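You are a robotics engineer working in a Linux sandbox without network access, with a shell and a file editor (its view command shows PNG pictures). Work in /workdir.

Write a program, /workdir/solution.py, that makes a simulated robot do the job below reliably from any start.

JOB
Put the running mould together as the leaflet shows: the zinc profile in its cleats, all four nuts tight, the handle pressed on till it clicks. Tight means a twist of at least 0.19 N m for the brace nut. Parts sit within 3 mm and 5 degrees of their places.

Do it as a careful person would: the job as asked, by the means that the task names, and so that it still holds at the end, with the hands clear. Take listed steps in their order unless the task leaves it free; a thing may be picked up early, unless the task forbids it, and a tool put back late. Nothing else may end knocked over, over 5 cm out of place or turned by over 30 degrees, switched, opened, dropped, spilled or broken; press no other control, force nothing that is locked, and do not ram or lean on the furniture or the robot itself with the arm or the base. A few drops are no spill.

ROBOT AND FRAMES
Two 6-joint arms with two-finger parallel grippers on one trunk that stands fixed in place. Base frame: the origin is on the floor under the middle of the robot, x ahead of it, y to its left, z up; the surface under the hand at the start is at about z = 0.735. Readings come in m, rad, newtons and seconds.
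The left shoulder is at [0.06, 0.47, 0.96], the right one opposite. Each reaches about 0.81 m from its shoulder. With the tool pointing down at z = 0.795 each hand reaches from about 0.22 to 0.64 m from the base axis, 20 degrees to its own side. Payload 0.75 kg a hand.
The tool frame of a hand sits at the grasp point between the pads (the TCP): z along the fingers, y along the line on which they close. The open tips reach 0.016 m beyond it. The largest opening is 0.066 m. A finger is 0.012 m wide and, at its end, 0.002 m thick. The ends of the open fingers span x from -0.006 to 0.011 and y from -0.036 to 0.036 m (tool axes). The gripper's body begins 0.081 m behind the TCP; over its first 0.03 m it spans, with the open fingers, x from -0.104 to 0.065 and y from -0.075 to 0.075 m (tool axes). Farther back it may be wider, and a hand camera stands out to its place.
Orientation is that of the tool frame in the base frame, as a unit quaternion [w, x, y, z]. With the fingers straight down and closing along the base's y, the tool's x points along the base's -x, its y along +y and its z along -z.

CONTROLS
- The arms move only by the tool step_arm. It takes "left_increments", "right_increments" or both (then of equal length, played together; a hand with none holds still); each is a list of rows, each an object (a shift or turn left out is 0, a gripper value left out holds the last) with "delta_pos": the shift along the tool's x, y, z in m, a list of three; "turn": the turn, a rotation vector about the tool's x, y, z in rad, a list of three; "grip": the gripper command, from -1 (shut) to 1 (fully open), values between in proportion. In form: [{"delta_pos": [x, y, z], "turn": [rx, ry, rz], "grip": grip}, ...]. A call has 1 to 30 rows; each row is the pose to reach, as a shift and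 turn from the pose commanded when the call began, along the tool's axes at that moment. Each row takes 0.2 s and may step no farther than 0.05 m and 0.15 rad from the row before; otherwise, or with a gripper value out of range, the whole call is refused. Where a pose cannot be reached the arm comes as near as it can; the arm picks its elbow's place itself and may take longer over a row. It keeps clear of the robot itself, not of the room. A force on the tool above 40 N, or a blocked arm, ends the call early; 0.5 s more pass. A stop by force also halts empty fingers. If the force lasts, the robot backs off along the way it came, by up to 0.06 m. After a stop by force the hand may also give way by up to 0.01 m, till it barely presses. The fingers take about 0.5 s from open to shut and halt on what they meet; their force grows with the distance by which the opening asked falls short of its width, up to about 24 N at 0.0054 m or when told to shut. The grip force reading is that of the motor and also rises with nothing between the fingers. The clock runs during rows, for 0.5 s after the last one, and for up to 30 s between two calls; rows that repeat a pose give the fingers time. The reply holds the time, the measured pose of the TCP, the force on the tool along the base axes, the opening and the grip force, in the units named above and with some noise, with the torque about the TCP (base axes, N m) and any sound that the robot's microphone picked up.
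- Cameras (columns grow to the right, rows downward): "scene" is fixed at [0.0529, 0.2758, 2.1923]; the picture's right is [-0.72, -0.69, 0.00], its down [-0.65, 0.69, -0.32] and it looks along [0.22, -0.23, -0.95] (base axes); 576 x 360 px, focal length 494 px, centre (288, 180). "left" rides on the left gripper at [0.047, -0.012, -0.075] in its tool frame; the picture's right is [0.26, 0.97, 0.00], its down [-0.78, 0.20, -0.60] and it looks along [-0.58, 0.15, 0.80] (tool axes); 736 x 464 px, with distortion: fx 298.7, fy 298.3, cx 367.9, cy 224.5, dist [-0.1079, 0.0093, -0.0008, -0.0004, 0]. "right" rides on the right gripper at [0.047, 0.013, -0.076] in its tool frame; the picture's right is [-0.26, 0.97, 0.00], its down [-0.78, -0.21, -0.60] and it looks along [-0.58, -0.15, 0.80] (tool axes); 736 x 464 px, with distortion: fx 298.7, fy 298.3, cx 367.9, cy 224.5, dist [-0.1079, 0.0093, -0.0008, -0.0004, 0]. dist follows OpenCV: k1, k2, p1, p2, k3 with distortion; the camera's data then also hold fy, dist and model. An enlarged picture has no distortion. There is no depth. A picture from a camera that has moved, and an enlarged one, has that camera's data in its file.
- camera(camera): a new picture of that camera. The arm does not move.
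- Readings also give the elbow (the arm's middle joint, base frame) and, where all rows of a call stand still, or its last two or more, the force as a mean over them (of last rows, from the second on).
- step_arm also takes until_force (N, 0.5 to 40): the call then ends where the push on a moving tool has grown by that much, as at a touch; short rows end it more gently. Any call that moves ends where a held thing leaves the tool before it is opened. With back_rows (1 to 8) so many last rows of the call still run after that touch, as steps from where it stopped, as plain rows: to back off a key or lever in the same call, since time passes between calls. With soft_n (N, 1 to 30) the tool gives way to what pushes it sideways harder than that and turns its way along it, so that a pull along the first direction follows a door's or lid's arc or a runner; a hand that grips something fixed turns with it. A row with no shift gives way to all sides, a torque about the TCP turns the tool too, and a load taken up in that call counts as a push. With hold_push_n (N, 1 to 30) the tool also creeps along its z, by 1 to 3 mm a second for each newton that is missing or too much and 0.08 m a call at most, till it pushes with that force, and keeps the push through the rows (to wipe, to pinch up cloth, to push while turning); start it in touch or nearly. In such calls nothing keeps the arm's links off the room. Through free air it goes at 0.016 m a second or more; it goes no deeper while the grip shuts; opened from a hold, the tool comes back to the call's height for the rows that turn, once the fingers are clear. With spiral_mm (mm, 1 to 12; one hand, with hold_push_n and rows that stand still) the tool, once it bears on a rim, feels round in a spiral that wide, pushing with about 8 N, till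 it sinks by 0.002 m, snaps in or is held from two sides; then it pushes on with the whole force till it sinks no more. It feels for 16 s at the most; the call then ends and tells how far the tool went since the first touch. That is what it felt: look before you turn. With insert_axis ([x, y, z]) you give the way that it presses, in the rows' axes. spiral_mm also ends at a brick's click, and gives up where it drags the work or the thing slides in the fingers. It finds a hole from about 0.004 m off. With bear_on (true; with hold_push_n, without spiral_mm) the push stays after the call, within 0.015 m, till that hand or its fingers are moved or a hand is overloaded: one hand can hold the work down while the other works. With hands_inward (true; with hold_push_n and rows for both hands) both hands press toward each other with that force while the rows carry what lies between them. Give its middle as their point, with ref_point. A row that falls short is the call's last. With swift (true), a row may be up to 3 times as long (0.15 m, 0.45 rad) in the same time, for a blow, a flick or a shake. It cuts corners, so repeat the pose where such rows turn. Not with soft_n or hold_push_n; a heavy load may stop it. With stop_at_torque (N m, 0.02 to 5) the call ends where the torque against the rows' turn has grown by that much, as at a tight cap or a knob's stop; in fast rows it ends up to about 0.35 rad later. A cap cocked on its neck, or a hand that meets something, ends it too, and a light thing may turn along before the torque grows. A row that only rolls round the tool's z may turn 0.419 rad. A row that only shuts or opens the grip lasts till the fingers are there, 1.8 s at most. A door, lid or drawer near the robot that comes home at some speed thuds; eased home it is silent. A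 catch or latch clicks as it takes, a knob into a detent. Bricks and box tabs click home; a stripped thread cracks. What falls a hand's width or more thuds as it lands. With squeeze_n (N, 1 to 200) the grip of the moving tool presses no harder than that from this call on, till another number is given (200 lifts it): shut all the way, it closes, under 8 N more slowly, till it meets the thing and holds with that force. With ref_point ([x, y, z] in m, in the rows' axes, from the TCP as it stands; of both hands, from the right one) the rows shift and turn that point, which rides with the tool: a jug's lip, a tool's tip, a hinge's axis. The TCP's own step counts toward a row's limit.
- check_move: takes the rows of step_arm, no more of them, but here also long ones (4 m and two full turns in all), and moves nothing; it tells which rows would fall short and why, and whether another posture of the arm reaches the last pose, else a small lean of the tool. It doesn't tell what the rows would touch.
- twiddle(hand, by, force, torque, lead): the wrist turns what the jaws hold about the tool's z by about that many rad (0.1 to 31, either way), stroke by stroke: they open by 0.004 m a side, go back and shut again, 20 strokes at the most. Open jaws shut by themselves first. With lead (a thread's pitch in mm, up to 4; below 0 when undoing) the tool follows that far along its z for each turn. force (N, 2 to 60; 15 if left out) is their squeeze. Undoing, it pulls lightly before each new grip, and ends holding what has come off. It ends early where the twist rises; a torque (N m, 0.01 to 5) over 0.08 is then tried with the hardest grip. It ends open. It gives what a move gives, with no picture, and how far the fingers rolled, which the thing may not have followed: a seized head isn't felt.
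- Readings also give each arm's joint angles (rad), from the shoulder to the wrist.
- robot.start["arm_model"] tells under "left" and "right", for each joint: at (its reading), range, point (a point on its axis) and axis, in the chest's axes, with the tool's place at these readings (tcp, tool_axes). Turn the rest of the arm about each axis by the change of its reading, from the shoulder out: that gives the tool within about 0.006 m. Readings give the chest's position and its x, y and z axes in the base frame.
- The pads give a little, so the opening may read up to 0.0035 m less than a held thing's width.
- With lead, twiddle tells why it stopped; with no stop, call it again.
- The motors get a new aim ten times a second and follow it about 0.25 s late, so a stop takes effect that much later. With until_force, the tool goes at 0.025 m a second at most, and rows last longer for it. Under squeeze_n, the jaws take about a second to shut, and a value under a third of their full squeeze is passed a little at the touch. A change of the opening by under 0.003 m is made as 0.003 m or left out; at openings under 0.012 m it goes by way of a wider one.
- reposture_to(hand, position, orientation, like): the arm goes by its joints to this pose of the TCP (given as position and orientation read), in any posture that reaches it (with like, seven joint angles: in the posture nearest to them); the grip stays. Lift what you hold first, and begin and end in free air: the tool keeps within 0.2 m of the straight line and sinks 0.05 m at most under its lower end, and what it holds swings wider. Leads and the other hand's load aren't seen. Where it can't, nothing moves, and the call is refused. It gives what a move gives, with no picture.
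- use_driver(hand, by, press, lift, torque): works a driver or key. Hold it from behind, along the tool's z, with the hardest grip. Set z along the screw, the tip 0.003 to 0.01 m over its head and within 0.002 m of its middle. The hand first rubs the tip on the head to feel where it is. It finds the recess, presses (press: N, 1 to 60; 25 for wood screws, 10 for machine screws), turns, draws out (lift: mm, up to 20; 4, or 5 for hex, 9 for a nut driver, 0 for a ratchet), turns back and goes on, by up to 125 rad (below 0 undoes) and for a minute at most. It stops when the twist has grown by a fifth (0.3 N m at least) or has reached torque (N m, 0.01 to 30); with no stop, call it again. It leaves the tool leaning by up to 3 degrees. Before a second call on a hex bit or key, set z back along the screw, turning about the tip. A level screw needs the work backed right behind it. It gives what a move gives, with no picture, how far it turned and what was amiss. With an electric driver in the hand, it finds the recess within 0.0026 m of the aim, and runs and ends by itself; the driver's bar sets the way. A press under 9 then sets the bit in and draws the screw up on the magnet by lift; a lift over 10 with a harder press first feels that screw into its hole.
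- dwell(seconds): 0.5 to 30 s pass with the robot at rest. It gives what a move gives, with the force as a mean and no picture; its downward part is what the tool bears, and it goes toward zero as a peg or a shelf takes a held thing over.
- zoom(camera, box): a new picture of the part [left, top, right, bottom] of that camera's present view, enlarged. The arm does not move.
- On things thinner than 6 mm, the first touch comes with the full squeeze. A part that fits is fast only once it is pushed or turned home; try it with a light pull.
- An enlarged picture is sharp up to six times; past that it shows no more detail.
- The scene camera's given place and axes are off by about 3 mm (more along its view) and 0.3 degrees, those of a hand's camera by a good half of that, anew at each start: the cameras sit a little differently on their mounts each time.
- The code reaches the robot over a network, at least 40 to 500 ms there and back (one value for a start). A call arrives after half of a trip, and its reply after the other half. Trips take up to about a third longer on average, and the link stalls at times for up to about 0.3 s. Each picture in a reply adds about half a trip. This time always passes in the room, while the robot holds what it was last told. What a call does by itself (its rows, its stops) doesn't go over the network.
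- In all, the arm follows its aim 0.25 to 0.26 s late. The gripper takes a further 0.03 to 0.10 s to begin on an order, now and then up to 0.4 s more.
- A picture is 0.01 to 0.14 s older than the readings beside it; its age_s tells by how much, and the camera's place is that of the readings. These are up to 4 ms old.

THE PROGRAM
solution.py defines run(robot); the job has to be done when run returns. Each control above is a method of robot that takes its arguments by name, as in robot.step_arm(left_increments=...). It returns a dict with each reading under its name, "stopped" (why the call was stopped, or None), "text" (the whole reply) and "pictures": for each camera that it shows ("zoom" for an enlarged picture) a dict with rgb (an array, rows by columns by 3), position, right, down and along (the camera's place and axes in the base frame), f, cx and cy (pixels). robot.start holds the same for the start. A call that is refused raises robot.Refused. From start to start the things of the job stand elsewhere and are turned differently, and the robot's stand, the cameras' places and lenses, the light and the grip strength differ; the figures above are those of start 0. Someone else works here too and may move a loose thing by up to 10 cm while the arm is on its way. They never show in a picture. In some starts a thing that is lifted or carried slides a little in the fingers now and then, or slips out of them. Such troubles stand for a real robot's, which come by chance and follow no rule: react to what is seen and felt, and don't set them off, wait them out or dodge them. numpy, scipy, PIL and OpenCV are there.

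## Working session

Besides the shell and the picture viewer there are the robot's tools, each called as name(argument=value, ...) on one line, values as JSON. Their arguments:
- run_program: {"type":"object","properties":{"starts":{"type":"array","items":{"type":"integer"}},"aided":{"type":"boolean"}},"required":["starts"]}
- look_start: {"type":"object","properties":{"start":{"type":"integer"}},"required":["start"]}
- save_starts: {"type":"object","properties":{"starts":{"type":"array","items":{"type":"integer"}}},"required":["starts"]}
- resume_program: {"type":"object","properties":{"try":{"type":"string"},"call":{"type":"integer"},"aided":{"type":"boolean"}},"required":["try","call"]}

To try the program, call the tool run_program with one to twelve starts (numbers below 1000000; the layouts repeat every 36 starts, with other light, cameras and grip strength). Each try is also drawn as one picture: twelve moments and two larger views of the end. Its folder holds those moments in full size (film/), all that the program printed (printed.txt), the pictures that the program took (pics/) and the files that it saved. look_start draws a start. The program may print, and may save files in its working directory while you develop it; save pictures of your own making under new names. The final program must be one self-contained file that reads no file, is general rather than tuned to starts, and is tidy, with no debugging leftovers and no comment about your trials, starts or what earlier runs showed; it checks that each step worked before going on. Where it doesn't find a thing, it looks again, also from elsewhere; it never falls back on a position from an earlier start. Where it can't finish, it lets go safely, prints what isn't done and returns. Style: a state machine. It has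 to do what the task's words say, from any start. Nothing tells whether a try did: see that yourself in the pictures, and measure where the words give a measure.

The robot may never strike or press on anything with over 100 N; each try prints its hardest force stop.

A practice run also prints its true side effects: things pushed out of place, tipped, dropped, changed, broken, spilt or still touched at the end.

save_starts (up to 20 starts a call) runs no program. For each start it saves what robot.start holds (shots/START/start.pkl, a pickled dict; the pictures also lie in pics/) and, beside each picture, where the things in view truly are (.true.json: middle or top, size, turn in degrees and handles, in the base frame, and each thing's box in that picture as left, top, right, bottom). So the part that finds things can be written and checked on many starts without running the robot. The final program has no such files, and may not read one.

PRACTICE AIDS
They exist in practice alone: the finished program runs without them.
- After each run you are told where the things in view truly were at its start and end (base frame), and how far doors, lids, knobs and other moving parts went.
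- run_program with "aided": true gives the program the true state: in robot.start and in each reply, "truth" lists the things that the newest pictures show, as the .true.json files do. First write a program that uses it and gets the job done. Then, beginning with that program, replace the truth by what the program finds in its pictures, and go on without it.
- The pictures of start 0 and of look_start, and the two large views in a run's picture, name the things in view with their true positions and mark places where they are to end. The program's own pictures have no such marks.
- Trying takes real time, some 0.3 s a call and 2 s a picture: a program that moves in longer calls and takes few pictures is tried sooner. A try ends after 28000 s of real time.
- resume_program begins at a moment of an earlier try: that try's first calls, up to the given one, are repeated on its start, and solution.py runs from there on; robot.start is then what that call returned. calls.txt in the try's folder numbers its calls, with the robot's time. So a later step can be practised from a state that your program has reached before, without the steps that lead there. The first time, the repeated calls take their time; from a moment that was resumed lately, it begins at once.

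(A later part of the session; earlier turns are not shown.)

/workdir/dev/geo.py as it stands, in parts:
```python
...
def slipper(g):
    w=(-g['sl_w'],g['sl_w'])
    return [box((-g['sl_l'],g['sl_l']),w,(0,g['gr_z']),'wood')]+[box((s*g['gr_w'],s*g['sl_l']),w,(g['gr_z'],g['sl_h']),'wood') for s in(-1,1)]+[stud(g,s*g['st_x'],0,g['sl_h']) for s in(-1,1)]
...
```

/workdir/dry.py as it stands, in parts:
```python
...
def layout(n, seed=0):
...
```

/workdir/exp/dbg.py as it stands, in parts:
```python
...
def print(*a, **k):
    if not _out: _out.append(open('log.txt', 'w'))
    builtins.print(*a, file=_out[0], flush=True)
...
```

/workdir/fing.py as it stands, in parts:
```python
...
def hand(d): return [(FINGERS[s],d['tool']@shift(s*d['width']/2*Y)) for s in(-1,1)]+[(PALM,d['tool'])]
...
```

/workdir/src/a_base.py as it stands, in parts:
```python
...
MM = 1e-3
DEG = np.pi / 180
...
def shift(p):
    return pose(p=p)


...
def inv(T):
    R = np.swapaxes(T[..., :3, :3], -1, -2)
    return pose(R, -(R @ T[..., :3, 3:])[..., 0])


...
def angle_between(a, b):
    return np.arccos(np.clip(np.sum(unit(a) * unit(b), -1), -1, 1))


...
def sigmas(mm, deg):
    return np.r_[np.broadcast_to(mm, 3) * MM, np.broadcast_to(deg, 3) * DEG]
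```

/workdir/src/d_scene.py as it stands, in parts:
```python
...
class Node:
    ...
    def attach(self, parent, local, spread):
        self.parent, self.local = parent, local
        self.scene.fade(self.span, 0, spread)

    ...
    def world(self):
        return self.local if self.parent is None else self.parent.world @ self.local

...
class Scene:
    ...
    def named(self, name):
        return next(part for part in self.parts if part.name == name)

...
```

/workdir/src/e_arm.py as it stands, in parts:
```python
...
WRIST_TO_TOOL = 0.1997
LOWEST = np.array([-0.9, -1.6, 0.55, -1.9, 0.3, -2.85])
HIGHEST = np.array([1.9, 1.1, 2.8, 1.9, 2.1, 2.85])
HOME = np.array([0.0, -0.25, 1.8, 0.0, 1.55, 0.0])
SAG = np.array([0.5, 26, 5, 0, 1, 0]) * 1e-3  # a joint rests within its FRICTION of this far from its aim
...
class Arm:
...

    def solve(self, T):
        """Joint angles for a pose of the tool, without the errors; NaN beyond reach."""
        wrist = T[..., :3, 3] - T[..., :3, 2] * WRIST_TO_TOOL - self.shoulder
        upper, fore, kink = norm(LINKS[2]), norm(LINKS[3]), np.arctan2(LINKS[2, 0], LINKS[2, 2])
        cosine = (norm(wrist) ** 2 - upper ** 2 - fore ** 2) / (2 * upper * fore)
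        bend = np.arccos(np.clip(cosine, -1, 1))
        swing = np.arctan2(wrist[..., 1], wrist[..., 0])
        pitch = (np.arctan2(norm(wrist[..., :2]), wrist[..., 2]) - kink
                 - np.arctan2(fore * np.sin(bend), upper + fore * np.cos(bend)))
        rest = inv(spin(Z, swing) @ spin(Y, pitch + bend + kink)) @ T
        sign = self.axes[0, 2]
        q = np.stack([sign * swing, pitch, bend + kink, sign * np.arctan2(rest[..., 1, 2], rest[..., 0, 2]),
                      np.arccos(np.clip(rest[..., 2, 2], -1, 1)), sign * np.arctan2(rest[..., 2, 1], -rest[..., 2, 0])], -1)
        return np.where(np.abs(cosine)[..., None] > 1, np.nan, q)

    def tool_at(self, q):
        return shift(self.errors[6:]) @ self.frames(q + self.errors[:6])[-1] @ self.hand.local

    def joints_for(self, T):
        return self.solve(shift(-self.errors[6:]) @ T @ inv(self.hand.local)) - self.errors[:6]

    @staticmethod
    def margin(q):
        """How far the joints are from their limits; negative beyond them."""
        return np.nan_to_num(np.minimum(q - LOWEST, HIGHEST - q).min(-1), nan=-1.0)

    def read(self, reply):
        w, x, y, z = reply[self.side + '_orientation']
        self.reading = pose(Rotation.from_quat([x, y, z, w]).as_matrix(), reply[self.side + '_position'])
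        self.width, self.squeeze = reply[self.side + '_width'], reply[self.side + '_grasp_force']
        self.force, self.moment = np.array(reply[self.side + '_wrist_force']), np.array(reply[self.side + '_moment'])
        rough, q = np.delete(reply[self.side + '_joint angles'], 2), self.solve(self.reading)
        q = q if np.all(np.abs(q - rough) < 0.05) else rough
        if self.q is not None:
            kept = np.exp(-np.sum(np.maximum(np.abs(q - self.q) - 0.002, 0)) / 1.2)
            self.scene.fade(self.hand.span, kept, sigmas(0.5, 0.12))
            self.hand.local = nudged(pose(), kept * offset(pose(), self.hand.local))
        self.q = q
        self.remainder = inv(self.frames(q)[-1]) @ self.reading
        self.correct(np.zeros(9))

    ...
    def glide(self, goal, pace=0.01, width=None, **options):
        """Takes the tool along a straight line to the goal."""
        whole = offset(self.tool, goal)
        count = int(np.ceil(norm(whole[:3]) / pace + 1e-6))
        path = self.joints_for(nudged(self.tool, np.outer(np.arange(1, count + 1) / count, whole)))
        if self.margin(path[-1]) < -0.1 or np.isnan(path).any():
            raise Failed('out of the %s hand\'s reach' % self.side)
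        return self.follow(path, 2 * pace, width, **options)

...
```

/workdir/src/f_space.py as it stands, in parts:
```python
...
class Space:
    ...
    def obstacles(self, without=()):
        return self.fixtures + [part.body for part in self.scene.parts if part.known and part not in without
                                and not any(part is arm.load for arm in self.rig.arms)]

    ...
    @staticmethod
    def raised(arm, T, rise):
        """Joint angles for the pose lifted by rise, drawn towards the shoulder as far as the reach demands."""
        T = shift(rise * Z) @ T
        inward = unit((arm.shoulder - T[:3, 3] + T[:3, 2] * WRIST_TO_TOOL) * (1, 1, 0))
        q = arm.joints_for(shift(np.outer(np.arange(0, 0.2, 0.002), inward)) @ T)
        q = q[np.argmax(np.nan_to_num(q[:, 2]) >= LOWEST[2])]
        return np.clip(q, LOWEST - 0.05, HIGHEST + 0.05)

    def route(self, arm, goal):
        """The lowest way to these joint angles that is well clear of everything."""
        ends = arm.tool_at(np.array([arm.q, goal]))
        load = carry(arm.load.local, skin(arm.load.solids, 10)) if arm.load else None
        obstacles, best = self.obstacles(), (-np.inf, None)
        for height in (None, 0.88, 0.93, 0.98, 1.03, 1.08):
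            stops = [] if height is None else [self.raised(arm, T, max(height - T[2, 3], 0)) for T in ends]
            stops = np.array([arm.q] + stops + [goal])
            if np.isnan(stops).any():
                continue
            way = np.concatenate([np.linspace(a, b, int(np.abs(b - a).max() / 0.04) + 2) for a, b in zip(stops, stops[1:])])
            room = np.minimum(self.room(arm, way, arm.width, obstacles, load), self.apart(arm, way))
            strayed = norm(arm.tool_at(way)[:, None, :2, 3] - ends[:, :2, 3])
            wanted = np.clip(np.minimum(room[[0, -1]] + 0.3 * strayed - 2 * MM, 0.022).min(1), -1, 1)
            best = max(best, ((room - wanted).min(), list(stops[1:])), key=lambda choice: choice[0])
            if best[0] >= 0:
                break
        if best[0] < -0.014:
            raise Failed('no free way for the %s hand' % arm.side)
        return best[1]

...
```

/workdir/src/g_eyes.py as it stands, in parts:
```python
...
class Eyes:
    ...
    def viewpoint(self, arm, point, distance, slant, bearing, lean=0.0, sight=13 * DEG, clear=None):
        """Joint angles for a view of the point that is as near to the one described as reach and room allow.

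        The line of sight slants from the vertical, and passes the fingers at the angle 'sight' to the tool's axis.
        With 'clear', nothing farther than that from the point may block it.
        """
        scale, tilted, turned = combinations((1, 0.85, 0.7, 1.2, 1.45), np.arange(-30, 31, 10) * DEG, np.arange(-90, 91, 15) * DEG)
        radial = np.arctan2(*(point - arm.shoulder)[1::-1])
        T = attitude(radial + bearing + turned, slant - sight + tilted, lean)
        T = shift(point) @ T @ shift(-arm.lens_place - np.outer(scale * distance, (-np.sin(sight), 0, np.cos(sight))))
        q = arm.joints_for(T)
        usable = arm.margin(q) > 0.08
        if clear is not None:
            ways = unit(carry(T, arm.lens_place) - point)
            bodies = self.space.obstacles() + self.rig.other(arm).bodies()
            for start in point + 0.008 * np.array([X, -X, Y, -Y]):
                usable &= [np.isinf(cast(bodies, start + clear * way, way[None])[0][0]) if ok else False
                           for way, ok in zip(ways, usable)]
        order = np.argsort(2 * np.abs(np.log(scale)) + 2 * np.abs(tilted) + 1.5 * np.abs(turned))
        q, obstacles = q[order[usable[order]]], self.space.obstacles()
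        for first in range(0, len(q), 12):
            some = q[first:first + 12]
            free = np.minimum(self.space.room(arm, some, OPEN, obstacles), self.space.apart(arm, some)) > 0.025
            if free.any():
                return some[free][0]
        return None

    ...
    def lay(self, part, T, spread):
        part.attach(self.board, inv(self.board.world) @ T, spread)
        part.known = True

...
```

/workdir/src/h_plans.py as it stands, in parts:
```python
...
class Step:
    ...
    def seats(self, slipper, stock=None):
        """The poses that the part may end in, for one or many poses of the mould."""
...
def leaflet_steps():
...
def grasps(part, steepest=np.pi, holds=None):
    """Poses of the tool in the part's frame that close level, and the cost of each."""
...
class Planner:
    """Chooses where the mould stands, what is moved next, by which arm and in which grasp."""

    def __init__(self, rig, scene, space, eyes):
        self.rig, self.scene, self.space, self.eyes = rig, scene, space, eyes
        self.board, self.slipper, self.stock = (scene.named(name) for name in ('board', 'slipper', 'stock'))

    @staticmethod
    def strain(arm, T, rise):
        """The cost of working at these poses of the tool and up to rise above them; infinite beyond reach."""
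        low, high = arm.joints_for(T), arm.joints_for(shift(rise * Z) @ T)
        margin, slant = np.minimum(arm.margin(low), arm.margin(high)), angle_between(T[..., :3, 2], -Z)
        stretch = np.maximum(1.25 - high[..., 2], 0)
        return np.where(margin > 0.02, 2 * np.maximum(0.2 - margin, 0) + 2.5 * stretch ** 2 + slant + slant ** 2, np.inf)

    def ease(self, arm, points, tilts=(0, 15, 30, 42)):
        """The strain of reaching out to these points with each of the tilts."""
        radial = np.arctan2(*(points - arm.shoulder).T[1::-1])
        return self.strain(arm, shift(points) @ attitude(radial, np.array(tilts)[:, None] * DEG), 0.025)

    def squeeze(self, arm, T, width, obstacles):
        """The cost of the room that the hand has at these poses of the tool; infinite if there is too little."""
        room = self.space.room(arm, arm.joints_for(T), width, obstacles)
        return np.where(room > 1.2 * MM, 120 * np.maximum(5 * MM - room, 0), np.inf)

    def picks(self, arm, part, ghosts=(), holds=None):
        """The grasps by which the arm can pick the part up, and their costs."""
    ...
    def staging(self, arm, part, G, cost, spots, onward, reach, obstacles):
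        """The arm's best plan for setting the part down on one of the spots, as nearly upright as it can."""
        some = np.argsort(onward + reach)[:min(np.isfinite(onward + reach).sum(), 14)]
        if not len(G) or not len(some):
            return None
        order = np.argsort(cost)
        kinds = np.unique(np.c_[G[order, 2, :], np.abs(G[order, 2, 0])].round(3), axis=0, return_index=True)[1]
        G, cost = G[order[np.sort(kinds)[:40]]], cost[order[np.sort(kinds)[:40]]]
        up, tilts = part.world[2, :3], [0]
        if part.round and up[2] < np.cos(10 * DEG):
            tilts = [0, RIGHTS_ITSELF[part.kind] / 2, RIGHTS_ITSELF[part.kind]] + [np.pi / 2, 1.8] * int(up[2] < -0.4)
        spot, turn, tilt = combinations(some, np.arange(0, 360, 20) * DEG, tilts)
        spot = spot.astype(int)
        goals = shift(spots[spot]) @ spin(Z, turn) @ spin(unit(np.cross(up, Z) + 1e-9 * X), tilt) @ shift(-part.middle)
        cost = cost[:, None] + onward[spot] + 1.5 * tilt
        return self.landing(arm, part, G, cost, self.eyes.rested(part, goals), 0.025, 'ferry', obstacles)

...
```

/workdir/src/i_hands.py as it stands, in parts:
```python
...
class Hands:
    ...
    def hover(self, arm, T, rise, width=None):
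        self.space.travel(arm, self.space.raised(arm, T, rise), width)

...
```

```bash
cd /workdir && cat > t2.py <<'E'
from dry import *
scene,rig,space,eyes,b=layout(0); pl=Planner(rig,scene,space,eyes)
eyes.lay(pl.slipper,shift((.33,.09,.744)),sigmas(.1,.1)); steps=leaflet_steps()
for s in steps[:-1]:
    p=next(p for p in scene.parts if p.name==s.part and p.step is None); p.step=s; p.attach(None,s.seats(pl.slipper.world)[0],sigmas(.1,.1))
h=scene.named('handle'); arm=rig.right
G,c=grasps(h); T=h.world@G; q=arm.joints_for(T)
room=space.room(arm,np.nan_to_num(q),.047,space.obstacles())
k=np.flatnonzero((angle_between(G[:,:3,2],-Z)<80*DEG)&(c==0))
print(np.c_[angle_between(G[:,:3,2],-Z)/DEG,angle_between(T[:,:3,2],-Z)/DEG,q,room/MM][k])
S=shift(.005*Z)@steps[-1].seats(pl.slipper.world)
for i in k:
    if room[i]>.001 and arm.margin(q[i])>0:
        qq=arm.joints_for(S@G[i]); r=space.room(arm,np.nan_to_num(qq),.04,space.obstacles([h])); ok=arm.margin(qq)>0
        print(i,round(angle_between(G[i,:3,2],-Z)/DEG),ok.sum(),r[ok]/MM)
E
python t2.py
```

```text
[[ 75.     6.     0.35   0.3    2.33   0.08   0.42  -0.38   7.28]
 [ 67.5   13.5    0.32   0.27   2.42   0.33   0.24  -0.66   6.62]
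 [ 60.    21.     0.29   0.26   2.51   1.34   0.14  -1.69   6.11]
 [ 52.5   28.5    0.25   0.27   2.59   2.3    0.27  -2.7    5.78]
 [ 45.    36.     0.2    0.32   2.66   2.54   0.49  -2.98   5.62]
 [ 37.5   43.5    0.15   0.4    2.71   2.6    0.73  -3.12   5.63]
 [ 30.    51.     0.09   0.52   2.74   2.61   0.99   3.07  -0.86]
 [ 22.5   58.5    0.03   0.66   2.75   2.58   1.24   2.98 -14.94]
 [ 15.    66.    -0.02   0.81   2.73   2.52   1.47   2.89 -28.57]
 [  7.5   73.5   -0.07   0.95   2.69   2.44   1.67   2.81 -41.53]
 [  7.5   73.5   -0.08   0.98   2.68   2.43   1.67  -0.35 -56.64]
 [ 15.    66.    -0.03   0.84   2.73   2.51   1.48  -0.27 -45.59]
 [ 22.5   58.5    0.02   0.69   2.75   2.57   1.26  -0.18 -32.87]
 [ 30.    51.     0.08   0.54   2.75   2.61   1.01  -0.09 -15.22]
 [ 37.5   43.5    0.14   0.42   2.72   2.61   0.76   0.     2.89]
 [ 45.    36.     0.19   0.33   2.67   2.55   0.51   0.13   5.91]
 [ 52.5   28.5    0.24   0.28   2.6    2.34   0.28   0.4    6.02]
 [ 60.    21.     0.28   0.26   2.53   1.45   0.14   1.33   6.29]
 [ 67.5   13.5    0.32   0.26   2.44   0.36   0.23   2.45   6.73]
 [ 75.     6.     0.35   0.29   2.34   0.08   0.41   2.75   7.33]]
11 75 3 [-32.62 -13.98 -10.89]
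30 75 3 [-30.12 -14.81 -13.94]
```

```bash
cd /workdir && python - <<'E'
s=open('src/e_arm.py').read()
s=s.replace("""LOWEST = np.array([-0.9, -1.6, 0.55, -1.9, 0.3, -2.85])
HIGHEST = np.array([1.9, 1.1, 2.8, 1.9, 2.1, 2.85])
""","""LOWEST = np.array([-0.9, -1.6, 0.55, -2.4, -1.7, -2.85])
HIGHEST = np.array([1.9, 1.1, 2.9, 2.4, 2.1, 2.85])
STRAIGHT = 0.25  # the wrist does no work while it is bent by less than this
""")
s=s.replace('''    def solve(self, T):
        """Joint angles for a pose of the tool, without the errors; NaN beyond reach."""''','''    def solve(self, T, like=None):
        """Joint angles for a pose of the tool, without the errors; NaN beyond reach.

        The wrist bends the same way as in the joint angles 'like', or else the way that suits best.
        """''')
s=s.replace("""        return np.where(np.abs(cosine)[..., None] > 1, np.nan, q)
""","""        q = np.where(np.abs(cosine)[..., None] > 1, np.nan, q)
        flipped = q * (1, 1, 1, 1, -1, 1) - np.pi * np.sign(q) * (0, 0, 0, 1, 0, 1)
        flip = self.margin(q) < np.minimum(self.margin(flipped), 0.3) if like is None else like[..., 4] < 0
        return np.where(np.asarray(flip)[..., None], flipped, q)
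""")
s=s.replace("""    def joints_for(self, T):
        return self.solve(shift(-self.errors[6:]) @ T @ inv(self.hand.local)) - self.errors[:6]
""","""    def joints_for(self, T, like=None):
        return self.solve(shift(-self.errors[6:]) @ T @ inv(self.hand.local), like) - self.errors[:6]
""")
s=s.replace("""        return np.nan_to_num(np.minimum(q - LOWEST, HIGHEST - q).min(-1), nan=-1.0)
""","""        limits = np.minimum(q - LOWEST, HIGHEST - q).min(-1)
        return np.nan_to_num(np.minimum(limits, np.abs(q[..., 4]) - STRAIGHT), nan=-1.0)
""")
s=s.replace("""        rough, q = np.delete(reply[self.side + '_joint angles'], 2), self.solve(self.reading)
""","""        rough = np.delete(reply[self.side + '_joint angles'], 2)
        q = self.solve(self.reading, rough)
""")
s=s.replace("np.outer(np.arange(1, count + 1) / count, whole)))\n        if self.margin(path[-1]) < -0.1","np.outer(np.arange(1, count + 1) / count, whole)), self.q)\n        if self.margin(path[-1]) < -0.15")
open('src/e_arm.py','w').write(s)
s=open('src/f_space.py').read()
s=s.replace('''    def raised(arm, T, rise):
        """Joint angles for the pose lifted by rise, drawn towards the shoulder as far as the reach demands."""
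        T = shift(rise * Z) @ T
''','''    def raised(arm, q, rise):
        """Joint angles that lift the tool by rise, and draw it towards the shoulder as far as the reach demands."""
        T = shift(rise * Z) @ arm.tool_at(q)
''')
s=s.replace("inward)) @ T)\n","inward)) @ T, q)\n")
s=s.replace("""            stops = [] if height is None else [self.raised(arm, T, max(height - T[2, 3], 0)) for T in ends]
            stops = np.array([arm.q] + stops + [goal])
            if np.isnan(stops).any():
                continue
""","""            stops = [] if height is None else [self.raised(arm, q, max(height - T[2, 3], 0)) for q, T in zip((arm.q, goal), ends)]
            if np.isnan(stops).any():
                continue
            stops = self.bridged([arm.q] + stops + [goal])
""")
s=s.replace('''    def route(self, arm, goal):''','''    @staticmethod
    def bridged(stops):
        """The same stops, with two more wherever the wrist passes through straight, so that it does so alone."""
        result = stops[:1]
        for a, b in zip(stops, stops[1:]):
            if a[4] * b[4] < 0:
                middle = a + (b - a) * a[4] / (a[4] - b[4])
                result += [middle + np.sign(end[4]) * STRAIGHT * np.eye(6)[4] for end in (a, b)]
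            result.append(b)
        return np.array(result)

    def route(self, arm, goal):''')
open('src/f_space.py','w').write(s)
s=open('src/h_plans.py').read()
s=s.replace("        low, high = arm.joints_for(T), arm.joints_for(shift(rise * Z) @ T)\n","        low = arm.joints_for(T)\n        high = arm.joints_for(shift(rise * Z) @ T, low)\n")
s=s.replace("""        some = np.argsort(onward + reach)[:min(np.isfinite(onward + reach).sum(), 14)]
""","""        some = np.argsort(onward + reach)[:np.isfinite(onward + reach).sum()]
        some = np.r_[some[:10], some[10::len(some) // 12 + 1]]
""")
open('src/h_plans.py','w').write(s)
s=open('src/i_hands.py').read()
s=s.replace("self.space.raised(arm, T, rise)","self.space.raised(arm, arm.joints_for(T), rise)")
open('src/i_hands.py','w').write(s)
s=open('src/g_eyes.py').read()
s=s.replace("        order = np.argsort(2 * np.abs(np.log(scale)) + 2 * np.abs(tilted) + 1.5 * np.abs(turned))","        order = np.argsort(2 * np.abs(np.log(scale)) + 2 * np.abs(tilted) + 1.5 * np.abs(turned) + 0.5 * (q[:, 4] < 0))")
open('src/g_eyes.py','w').write(s)
E
(python dry.py 0 5 > d1.txt 2>&1 &  python dry.py 33 3 > d2.txt 2>&1; wait); cat d1.txt d2.txt
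```

```text
0 [0.4, -0.04] 43s [sli:l0.9>330,90] sto:r0.3 zin:r0.2 pil:l0.1 pil:l0.7 lon:l0.0 sho:l0.1 nut:l0.2/0.1 nut:l0.1/0.0 nut:r0.2/0.1 nut:r0.4/0.0 han:r2.5/0.0
5 [0.55, 0.11] 119s [pil:l0.1>390,500] [pil:l0.1>550,520] [nut:l1.6>429,542] [sli:l0.9>480,105] [nut:r2.2>390,-40] [nut:r3.0>390,-100] [han:r8.3>391,-163] [han:l3.6>430,460] [nut:r2.2>390,-100] [nut:r2.2>390,-100] [nut:r2.2>390,-100] [nut:r1.2>390,-40] [nut:r1.2>390,-40] [nut:r1.2>390,-40] STUCK at the stock in the slipper's groove[('stock', array([ 636., -211.,  797.]), np.float64(1.0))]
33 [0.5, -0.09] 60s [han:r4.0>338,-398] [nut:r0.8>360,-340] sto:r0.6 zin:r0.4 pil:r4.5 pil:l0.9 lon:l2.6 [nut:l3.5>340,160] [nut:l3.5>340,160] [nut:l3.5>340,160] [nut:l3.5>340,160] STUCK at the short brace on its studs[('short brace', array([535., 210., 757.]), np.float64(1.0))]
3 [0.45, 0.11] 44s [nut:l2.5>510,280] [sli:l0.8>380,120] sto:r1.0 zin:r0.7 pil:l0.3 pil:l0.1 lon:l0.0 sho:l0.1 nut:l0.3/0.2 nut:l0.1/0.0 nut:r0.8/0.3 nut:l1.6/0.1 han:r2.5/0.0
```

```bash
cd /workdir && ls -la . src exp && cat build.sh && wc -l src/*.py exp/*.py
```

```text
.:
total 270568
drwxr-xr-x  9 agent agent      4096 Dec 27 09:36 .
drwxr-xr-x 22 root  root       4096 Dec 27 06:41 ..
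-rwxr-xr-x  1 agent agent       283 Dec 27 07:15 build.sh
-rw-r--r--  1 agent agent       548 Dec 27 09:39 d1.txt
-rw-r--r--  1 agent agent       456 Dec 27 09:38 d2.txt
-rw-r--r--  1 agent agent 276382914 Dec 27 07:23 data.pkl
drwxr-xr-x  2 agent agent      4096 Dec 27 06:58 dev
-rw-r--r--  1 agent agent      2931 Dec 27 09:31 dry.py
-rw-r--r--  1 agent agent      3727 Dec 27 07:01 dv.py
-rw-r--r--  1 agent agent      2127 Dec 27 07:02 errfit.py
drwxr-xr-x  2 agent agent      4096 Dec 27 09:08 exp
-rw-r--r--  1 agent agent       774 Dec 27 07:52 fing.py
-rw-r--r--  1 agent agent     21626 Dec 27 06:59 fit0.pkl
-rw-r--r--  1 agent agent    451252 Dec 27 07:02 geofit.pkl
-rw-r--r--  1 agent agent      3817 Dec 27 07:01 geofit.py
-rw-r--r--  1 agent agent       712 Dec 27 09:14 kfit.py
-rw-r--r--  1 agent agent       709 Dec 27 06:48 mont.py
-rw-r--r--  1 agent agent       463 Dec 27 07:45 mv.py
drwxr-xr-x  2 agent agent      4096 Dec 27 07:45 pics
-rw-r--r--  1 agent agent      1003 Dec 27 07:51 rect.py
-rw-r--r--  1 agent agent      2875 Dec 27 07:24 rp.py
drwxr-xr-x 31 agent agent      4096 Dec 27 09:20 runs
-rw-r--r--  1 agent agent      2945 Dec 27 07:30 shapefit.py
drwxr-xr-x 42 agent agent      4096 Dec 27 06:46 shots
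-rw-r--r--  1 agent agent      7447 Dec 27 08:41 small.pkl
-rw-r--r--  1 agent agent     74222 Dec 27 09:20 solution.py
drwxr-xr-x  2 agent agent      4096 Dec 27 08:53 src
drwxr-xr-x  3 agent agent      4096 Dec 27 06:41 start0
-rw-r--r--  1 agent agent      1943 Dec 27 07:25 t.py
-rw-r--r--  1 agent agent       925 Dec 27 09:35 t2.py
-rw-r--r--  1 agent agent       665 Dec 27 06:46 tab.py

exp:
total 48
drwxr-xr-x 2 agent agent 4096 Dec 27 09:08 .
drwxr-xr-x 9 agent agent 4096 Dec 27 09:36 ..
-rw-r--r-- 1 agent agent 4168 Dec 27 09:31 dbg.py
-rw-r--r-- 1 agent agent 1364 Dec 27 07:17 e1.py
-rw-r--r-- 1 agent agent 1914 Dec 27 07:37 e2.py
-rw-r--r-- 1 agent agent 1866 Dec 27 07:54 e3.py
-rw-r--r-- 1 agent agent 1978 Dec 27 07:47 e4.py
-rw-r--r-- 1 agent agent 1384 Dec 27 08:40 e5.py
-rw-r--r-- 1 agent agent 2809 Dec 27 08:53 e6.py
-rw-r--r-- 1 agent agent 2027 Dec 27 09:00 e7.py
-rw-r--r-- 1 agent agent 2920 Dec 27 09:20 e8.py

src:
total 104
drwxr-xr-x 2 agent agent  4096 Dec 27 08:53 .
drwxr-xr-x 9 agent agent  4096 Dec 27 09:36 ..
-rw-r--r-- 1 agent agent  2582 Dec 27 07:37 a_base.py
-rw-r--r-- 1 agent agent  6933 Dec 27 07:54 b_shapes.py
-rw-r--r-- 1 agent agent  8561 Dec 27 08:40 c_picture.py
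-rw-r--r-- 1 agent agent  7469 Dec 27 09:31 d_scene.py
-rw-r--r-- 1 agent agent 12160 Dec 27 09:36 e_arm.py
-rw-r--r-- 1 agent agent  7049 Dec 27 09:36 f_space.py
-rw-r--r-- 1 agent agent 13319 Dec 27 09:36 g_eyes.py
-rw-r--r-- 1 agent agent 17219 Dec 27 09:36 h_plans.py
-rw-r--r-- 1 agent agent  5673 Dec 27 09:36 i_hands.py
#!/bin/bash
# build.sh [exp files...] : concatenates src/*.py (+ exp/dbg.py + given files) into solution.py
cd /workdir
if [ $# -gt 0 ]; then cat src/*.py exp/dbg.py "$@" > solution.py; else cat src/*.py > solution.py; fi
python -c "import ast;ast.parse(open('solution.py').read())"
    94 src/a_base.py
   139 src/b_shapes.py
   169 src/c_picture.py
   168 src/d_scene.py
   237 src/e_arm.py
   133 src/f_space.py
   215 src/g_eyes.py
   278 src/h_plans.py
   133 src/i_hands.py
    84 exp/dbg.py
    27 exp/e1.py
    36 exp/e2.py
    28 exp/e3.py
    35 exp/e4.py
    23 exp/e5.py
    45 exp/e6.py
    31 exp/e7.py
    45 exp/e8.py
  1920 total
```

```bash
cd /workdir && cat src/a_base.py src/b_shapes.py
```

```text
"""Puts the running mould together with two soft-jointed arms and their hand cameras.

Scene   keeps the pose of every part and the errors of both arms in one Kalman filter, fed by model edges.
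Eyes    points the hand cameras and finds the parts.
Planner chooses grasps and paths that are in reach and clear of everything.
Job     is the state machine that goes through the leaflet's steps and checks each of them.
"""
import itertools
from collections import namedtuple

import cv2
import numpy as np
from scipy.spatial import ConvexHull
from scipy.spatial.transform import Rotation

MM = 1e-3
DEG = np.pi / 180
X, Y, Z = np.eye(3)


class Failed(Exception):
    """A step did not work out."""


# ---------------------------------------------------------------- poses (4 x 4, alone or stacked)

def pose(R=np.eye(3), p=(0, 0, 0)):
    R, p = np.asarray(R, float), np.asarray(p, float)
    T = np.zeros(np.broadcast_shapes(R.shape[:-2], p.shape[:-1]) + (4, 4))
    T[..., :3, :3], T[..., :3, 3], T[..., 3, 3] = R, p, 1
    return T


def shift(p):
    return pose(p=p)


def rotation(vector):
    vector = np.asarray(vector, float)
    return Rotation.from_rotvec(vector.reshape(-1, 3)).as_matrix().reshape(vector.shape + (3,))


def spin(axis, angle):
    return pose(rotation(np.multiply.outer(angle, axis)))


def turn_of(T):
    return Rotation.from_matrix(T[..., :3, :3].reshape(-1, 3, 3)).as_rotvec().reshape(T.shape[:-2] + (3,))


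def inv(T):
    R = np.swapaxes(T[..., :3, :3], -1, -2)
    return pose(R, -(R @ T[..., :3, 3:])[..., 0])


def carry(T, points):
    points = np.asarray(points, float)
    moved = points @ np.swapaxes(T[..., :3, :3], -1, -2)
    return moved + (T[..., :3, 3] if points.ndim == 1 else T[..., None, :3, 3])


def nudged(T, x):
    """T shifted by x[:3] and turned by x[3:] about its own origin, both along the outer axes."""
    return pose(rotation(x[..., 3:]) @ T[..., :3, :3], T[..., :3, 3] + x[..., :3])


def offset(T, goal):
    """The nudge that takes T to the goal."""
    return np.concatenate([goal[..., :3, 3] - T[..., :3, 3], turn_of(goal @ inv(T))], -1)


def norm(v):
    return np.linalg.norm(v, axis=-1)


def unit(v):
    return v / np.maximum(norm(v), 1e-12)[..., None]


def angle_between(a, b):
    return np.arccos(np.clip(np.sum(unit(a) * unit(b), -1), -1, 1))


def heading(T):
    return np.arctan2(T[..., 1, 0], T[..., 0, 0])


def combinations(*values):
    return np.array(list(itertools.product(*values)), float).T


def sigmas(mm, deg):
    return np.r_[np.broadcast_to(mm, 3) * MM, np.broadcast_to(deg, 3) * DEG]


# ---------------------------------------------------------------- shapes (drawn in mm)

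COLOURS = {'wood': (205, 165, 108), 'batten': (180, 148, 98), 'board': (88, 80, 73), 'table': (185, 148, 95),
           'cleat': (150, 82, 42), 'zinc': (125, 125, 122), 'steel': (150, 148, 145), 'brass': (170, 135, 48),
           'red': (165, 40, 32), 'hole': (45, 28, 15), 'black': (30, 28, 24), 'paper': (225, 222, 215)}


class Solid:
    """A convex piece. Its edges are looked for in pictures unless it is only a backdrop."""

    def __init__(self, corners, stuff, backdrop=False):
        self.corners = np.array(corners, float) * MM
        self.stuff, self.backdrop = stuff, backdrop
        hull = ConvexHull(self.corners)
        self.planes = hull.equations[np.unique(hull.equations.round(6), axis=0, return_index=True)[1]]
        ends, faces = [], []
        for i, (triangle, neighbours) in enumerate(zip(hull.simplices, hull.neighbors)):
            for k, j in enumerate(neighbours):
                if j > i and hull.equations[i, :3] @ hull.equations[j, :3] < 1 - 1e-8:
                    ends.append(np.delete(triangle, k))
                    faces.append([hull.equations[i], hull.equations[j]])
        self.ends, self.faces = self.corners[np.array(ends)], np.array(faces)
        self.sharp = angle_between(self.faces[:, 0, :3], self.faces[:, 1, :3]) > 28 * DEG
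        self.triangles = self.corners[hull.simplices]
        self.centre = (self.corners.min(0) + self.corners.max(0)) / 2
        self.radius = norm(self.corners - self.centre).max()

    def hit(self, origin, rays):
        """Distance along each ray to the piece (inf for a miss), and the normal there."""
        slope = rays @ self.planes[:, :3].T
        slope[np.abs(slope) < 1e-12] = 1e-12
        t = -(self.planes[:, :3] @ origin + self.planes[:, 3]) / slope
        entering = np.where(slope < 0, t, -np.inf)
        face = entering.argmax(1)
        enter = entering[np.arange(len(rays)), face]
        met = (enter < np.where(slope > 0, t, np.inf).min(1)) & (enter > 0)
        return np.where(met, enter, np.inf), self.planes[face, :3]


def box(xs, ys, zs, stuff, backdrop=False):
    return Solid(list(itertools.product(xs, ys, zs)), stuff, backdrop)


def lathe(profile, stuff, x=0, y=0, sides=32, backdrop=False):
    angles = np.arange(sides) * 2 * np.pi / sides
    return Solid([(x + r * np.cos(a), y + r * np.sin(a), z) for z, r in profile for a in angles], stuff, backdrop)


def plate(xs, top, undersides, stuff):
    """A plate in convex strips, each given by the (y, z) along its underside."""
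    return [Solid([(x, y, z) for x in xs for y, z in under + [(under[0][0], top), (under[-1][0], top)]], stuff)
            for under in undersides]


def bore(z, outward, radius, x=0):
    return lathe([(z - 0.1 * outward, radius), (z + 0.02 * outward, radius)], 'hole', x, sides=16)


def stud(x, y):
    return lathe([(84, 3), (104.6, 3), (105.6, 2.1)], 'steel', x, y, 16)


def board_shape():
    solids = [box((-179.5, 179.5), (-450, 450), (-9, 0), 'board'),
              box((-193, 600), (-900, 900), (-40, -9), 'table', backdrop=True)]
    solids += [box((10, 119.5), (y - 5, y + 5), (0, 8), 'batten') for y in (250.4, 350.4)]
    solids += [box((4.4 + s * 1.5, 4.4 + s * 9.5), (-370.4, -220.4), (0, 18), 'batten') for s in (-1, 1)]
    solids += [box((89.7 + s * 9.6, 89.7 + s * 17.4), (y - 6, y + 6), (0, 15), 'batten')
               for s in (-1, 1) for y in (-215.4, -420)]
    return solids + [lathe([(0, 3), (12, 3)], 'batten', -50, y, 12, backdrop=True) for y in (280, 360)]


def slipper_shape():
    solids = [box((-125, 125), (-25, 25), (0, 13), 'wood')]
    for s in (-1, 1):
        solids += [box((s * 9.7, s * 125), (-25, 25), (13, 23), 'wood'), stud(s * 100, 0),
                   lathe([(23, 3), (84, 3)], 'batten', s * 100, 0, 16)]
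    return solids


def stock_shape():
    solids = plate((-9, 9), 84, [[(42, 0), (27.8, 0), (25.8, 3)], [(25.8, 13.3), (-25.8, 13.3)],
                                 [(-25.8, 3), (-27.8, 0), (-41.8, 0)], [(-41.8, 51), (-69.5, 51)],
                                 [(-69.5, 51), (-99.8, 26.3), (-130, 25.4)], [(-130, 25.4), (-156.3, 11.6)],
                                 [(-156.3, 0), (-182, 0)]], 'wood')
    solids += [stud(0, -100), stud(0, -158), lathe([(84, 4), (93.8, 4), (96, 2.5)], 'steel', 0, 5.5, 16)]
    for outer, slot, lip in ((-27, -33.5, -39.8), (-173, -166.5, -160.2)):
        solids += [box((-9, -12.2), (outer, slot), (1, 84), 'cleat'), box((-12.2, -16.7), (outer, lip), (1, 81), 'cleat')]
    return solids


def zinc_shape():
    body = plate((-1, 1), 79, [[(-66, 3), (-64, 0), (-52, 0)], [(-52, 2), (-45, 2.3), (-40, 5), (-29, 13.3)],
                               [(-29, 13.3), (-16, 15.3)],
                               [(-16, 11), (-5, 11), (2, 11.8), (9, 13.5), (16, 16.5), (22, 20.5), (26, 25), (32.5, 41)],
                               [(32.5, 41), (53.7, 41)], [(53.7, 0), (64, 0), (66, 3)]], 'zinc')
    return body + [Solid([(x, y, z) for x in (-1, 1) for y, z in ((66, 79), (64.2, 101.6), (39.8, 101.6), (38, 79))], 'zinc')]


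def brace_shape(half):
    arc = np.linspace(-np.pi / 2, np.pi / 2, 13)
    rim = [(s * (half + 11.2 * np.cos(a)), 11.2 * np.sin(a), z) for s in (-1, 1) for a in arc for z in (0, 10)]
    return [Solid(rim, 'wood')] + [bore(z, way, 3.6, s * half) for s in (-1, 1) for z, way in ((10, 1), (0, -1))]


def pillar_shape():
    return [lathe([(0, 11), (60.9, 11)], 'cleat'), bore(60.9, 1, 3.65), bore(0, -1, 3.65)]


def nut_shape():
    return [lathe([(5, 12.75), (16, 12.75)], 'brass'), lathe([(0, 7.9), (5, 7.9)], 'brass'),
            bore(16, 1, 3.35), bore(0, -1, 3.35)]


def handle_shape():
    return [lathe([(0, 10.85), (14, 10.85)], 'red'), lathe([(14, 10.85), (25.2, 15.35), (35.1, 15.35), (41, 10.9)], 'red'),
            bore(0, -1, 4.1)]


def leaflet_shape():
    return [Solid([(x + t, y, z) for x, z in ((0, 0), (140, 262)) for t in (0, 4) for y in (-210, 210)], 'paper')]


def finger_shape(side):
    """One finger, with its pad on the plane y = 0 of the tool's frame."""
    pieces = [[(-3.5, 17, 0, 3), (9, 17, 0, 3), (-17, -58, 2, 21), (-15, -64, 2, 21), (24, -44, 1.5, 21), (0, -25, 1, 18)],
              [(23, -42, 1.5, 23), (30, -49, 1.5, 23), (32, -56, 1.5, 23), (26, -66, 1.5, 23), (-14, -64, 2, 23)],
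              [(x, z, 2.5, 24) for x in (-14, 25) for z in (-62, -95)]]
    return [Solid([(x, side * y, z) for x, z, *ys in piece for y in ys], 'black', True) for piece in pieces]


FINGERS = {side: finger_shape(side) for side in (-1, 1)}
PALM = [box((-40, 40), (-75, 75), (-125, -81), 'black', True), box((-104, -40), (-32, 32), (-128, -81), 'black', True),
        lathe([(-235, 38), (-125, 38)], 'black', sides=12, backdrop=True)]
CAMERA_CASE = box((40, 80), (-40, 40), (-125, -68), 'black', True)

FOREARM = lathe([(-30, 42), (335, 42)], 'black', sides=12, backdrop=True)
```

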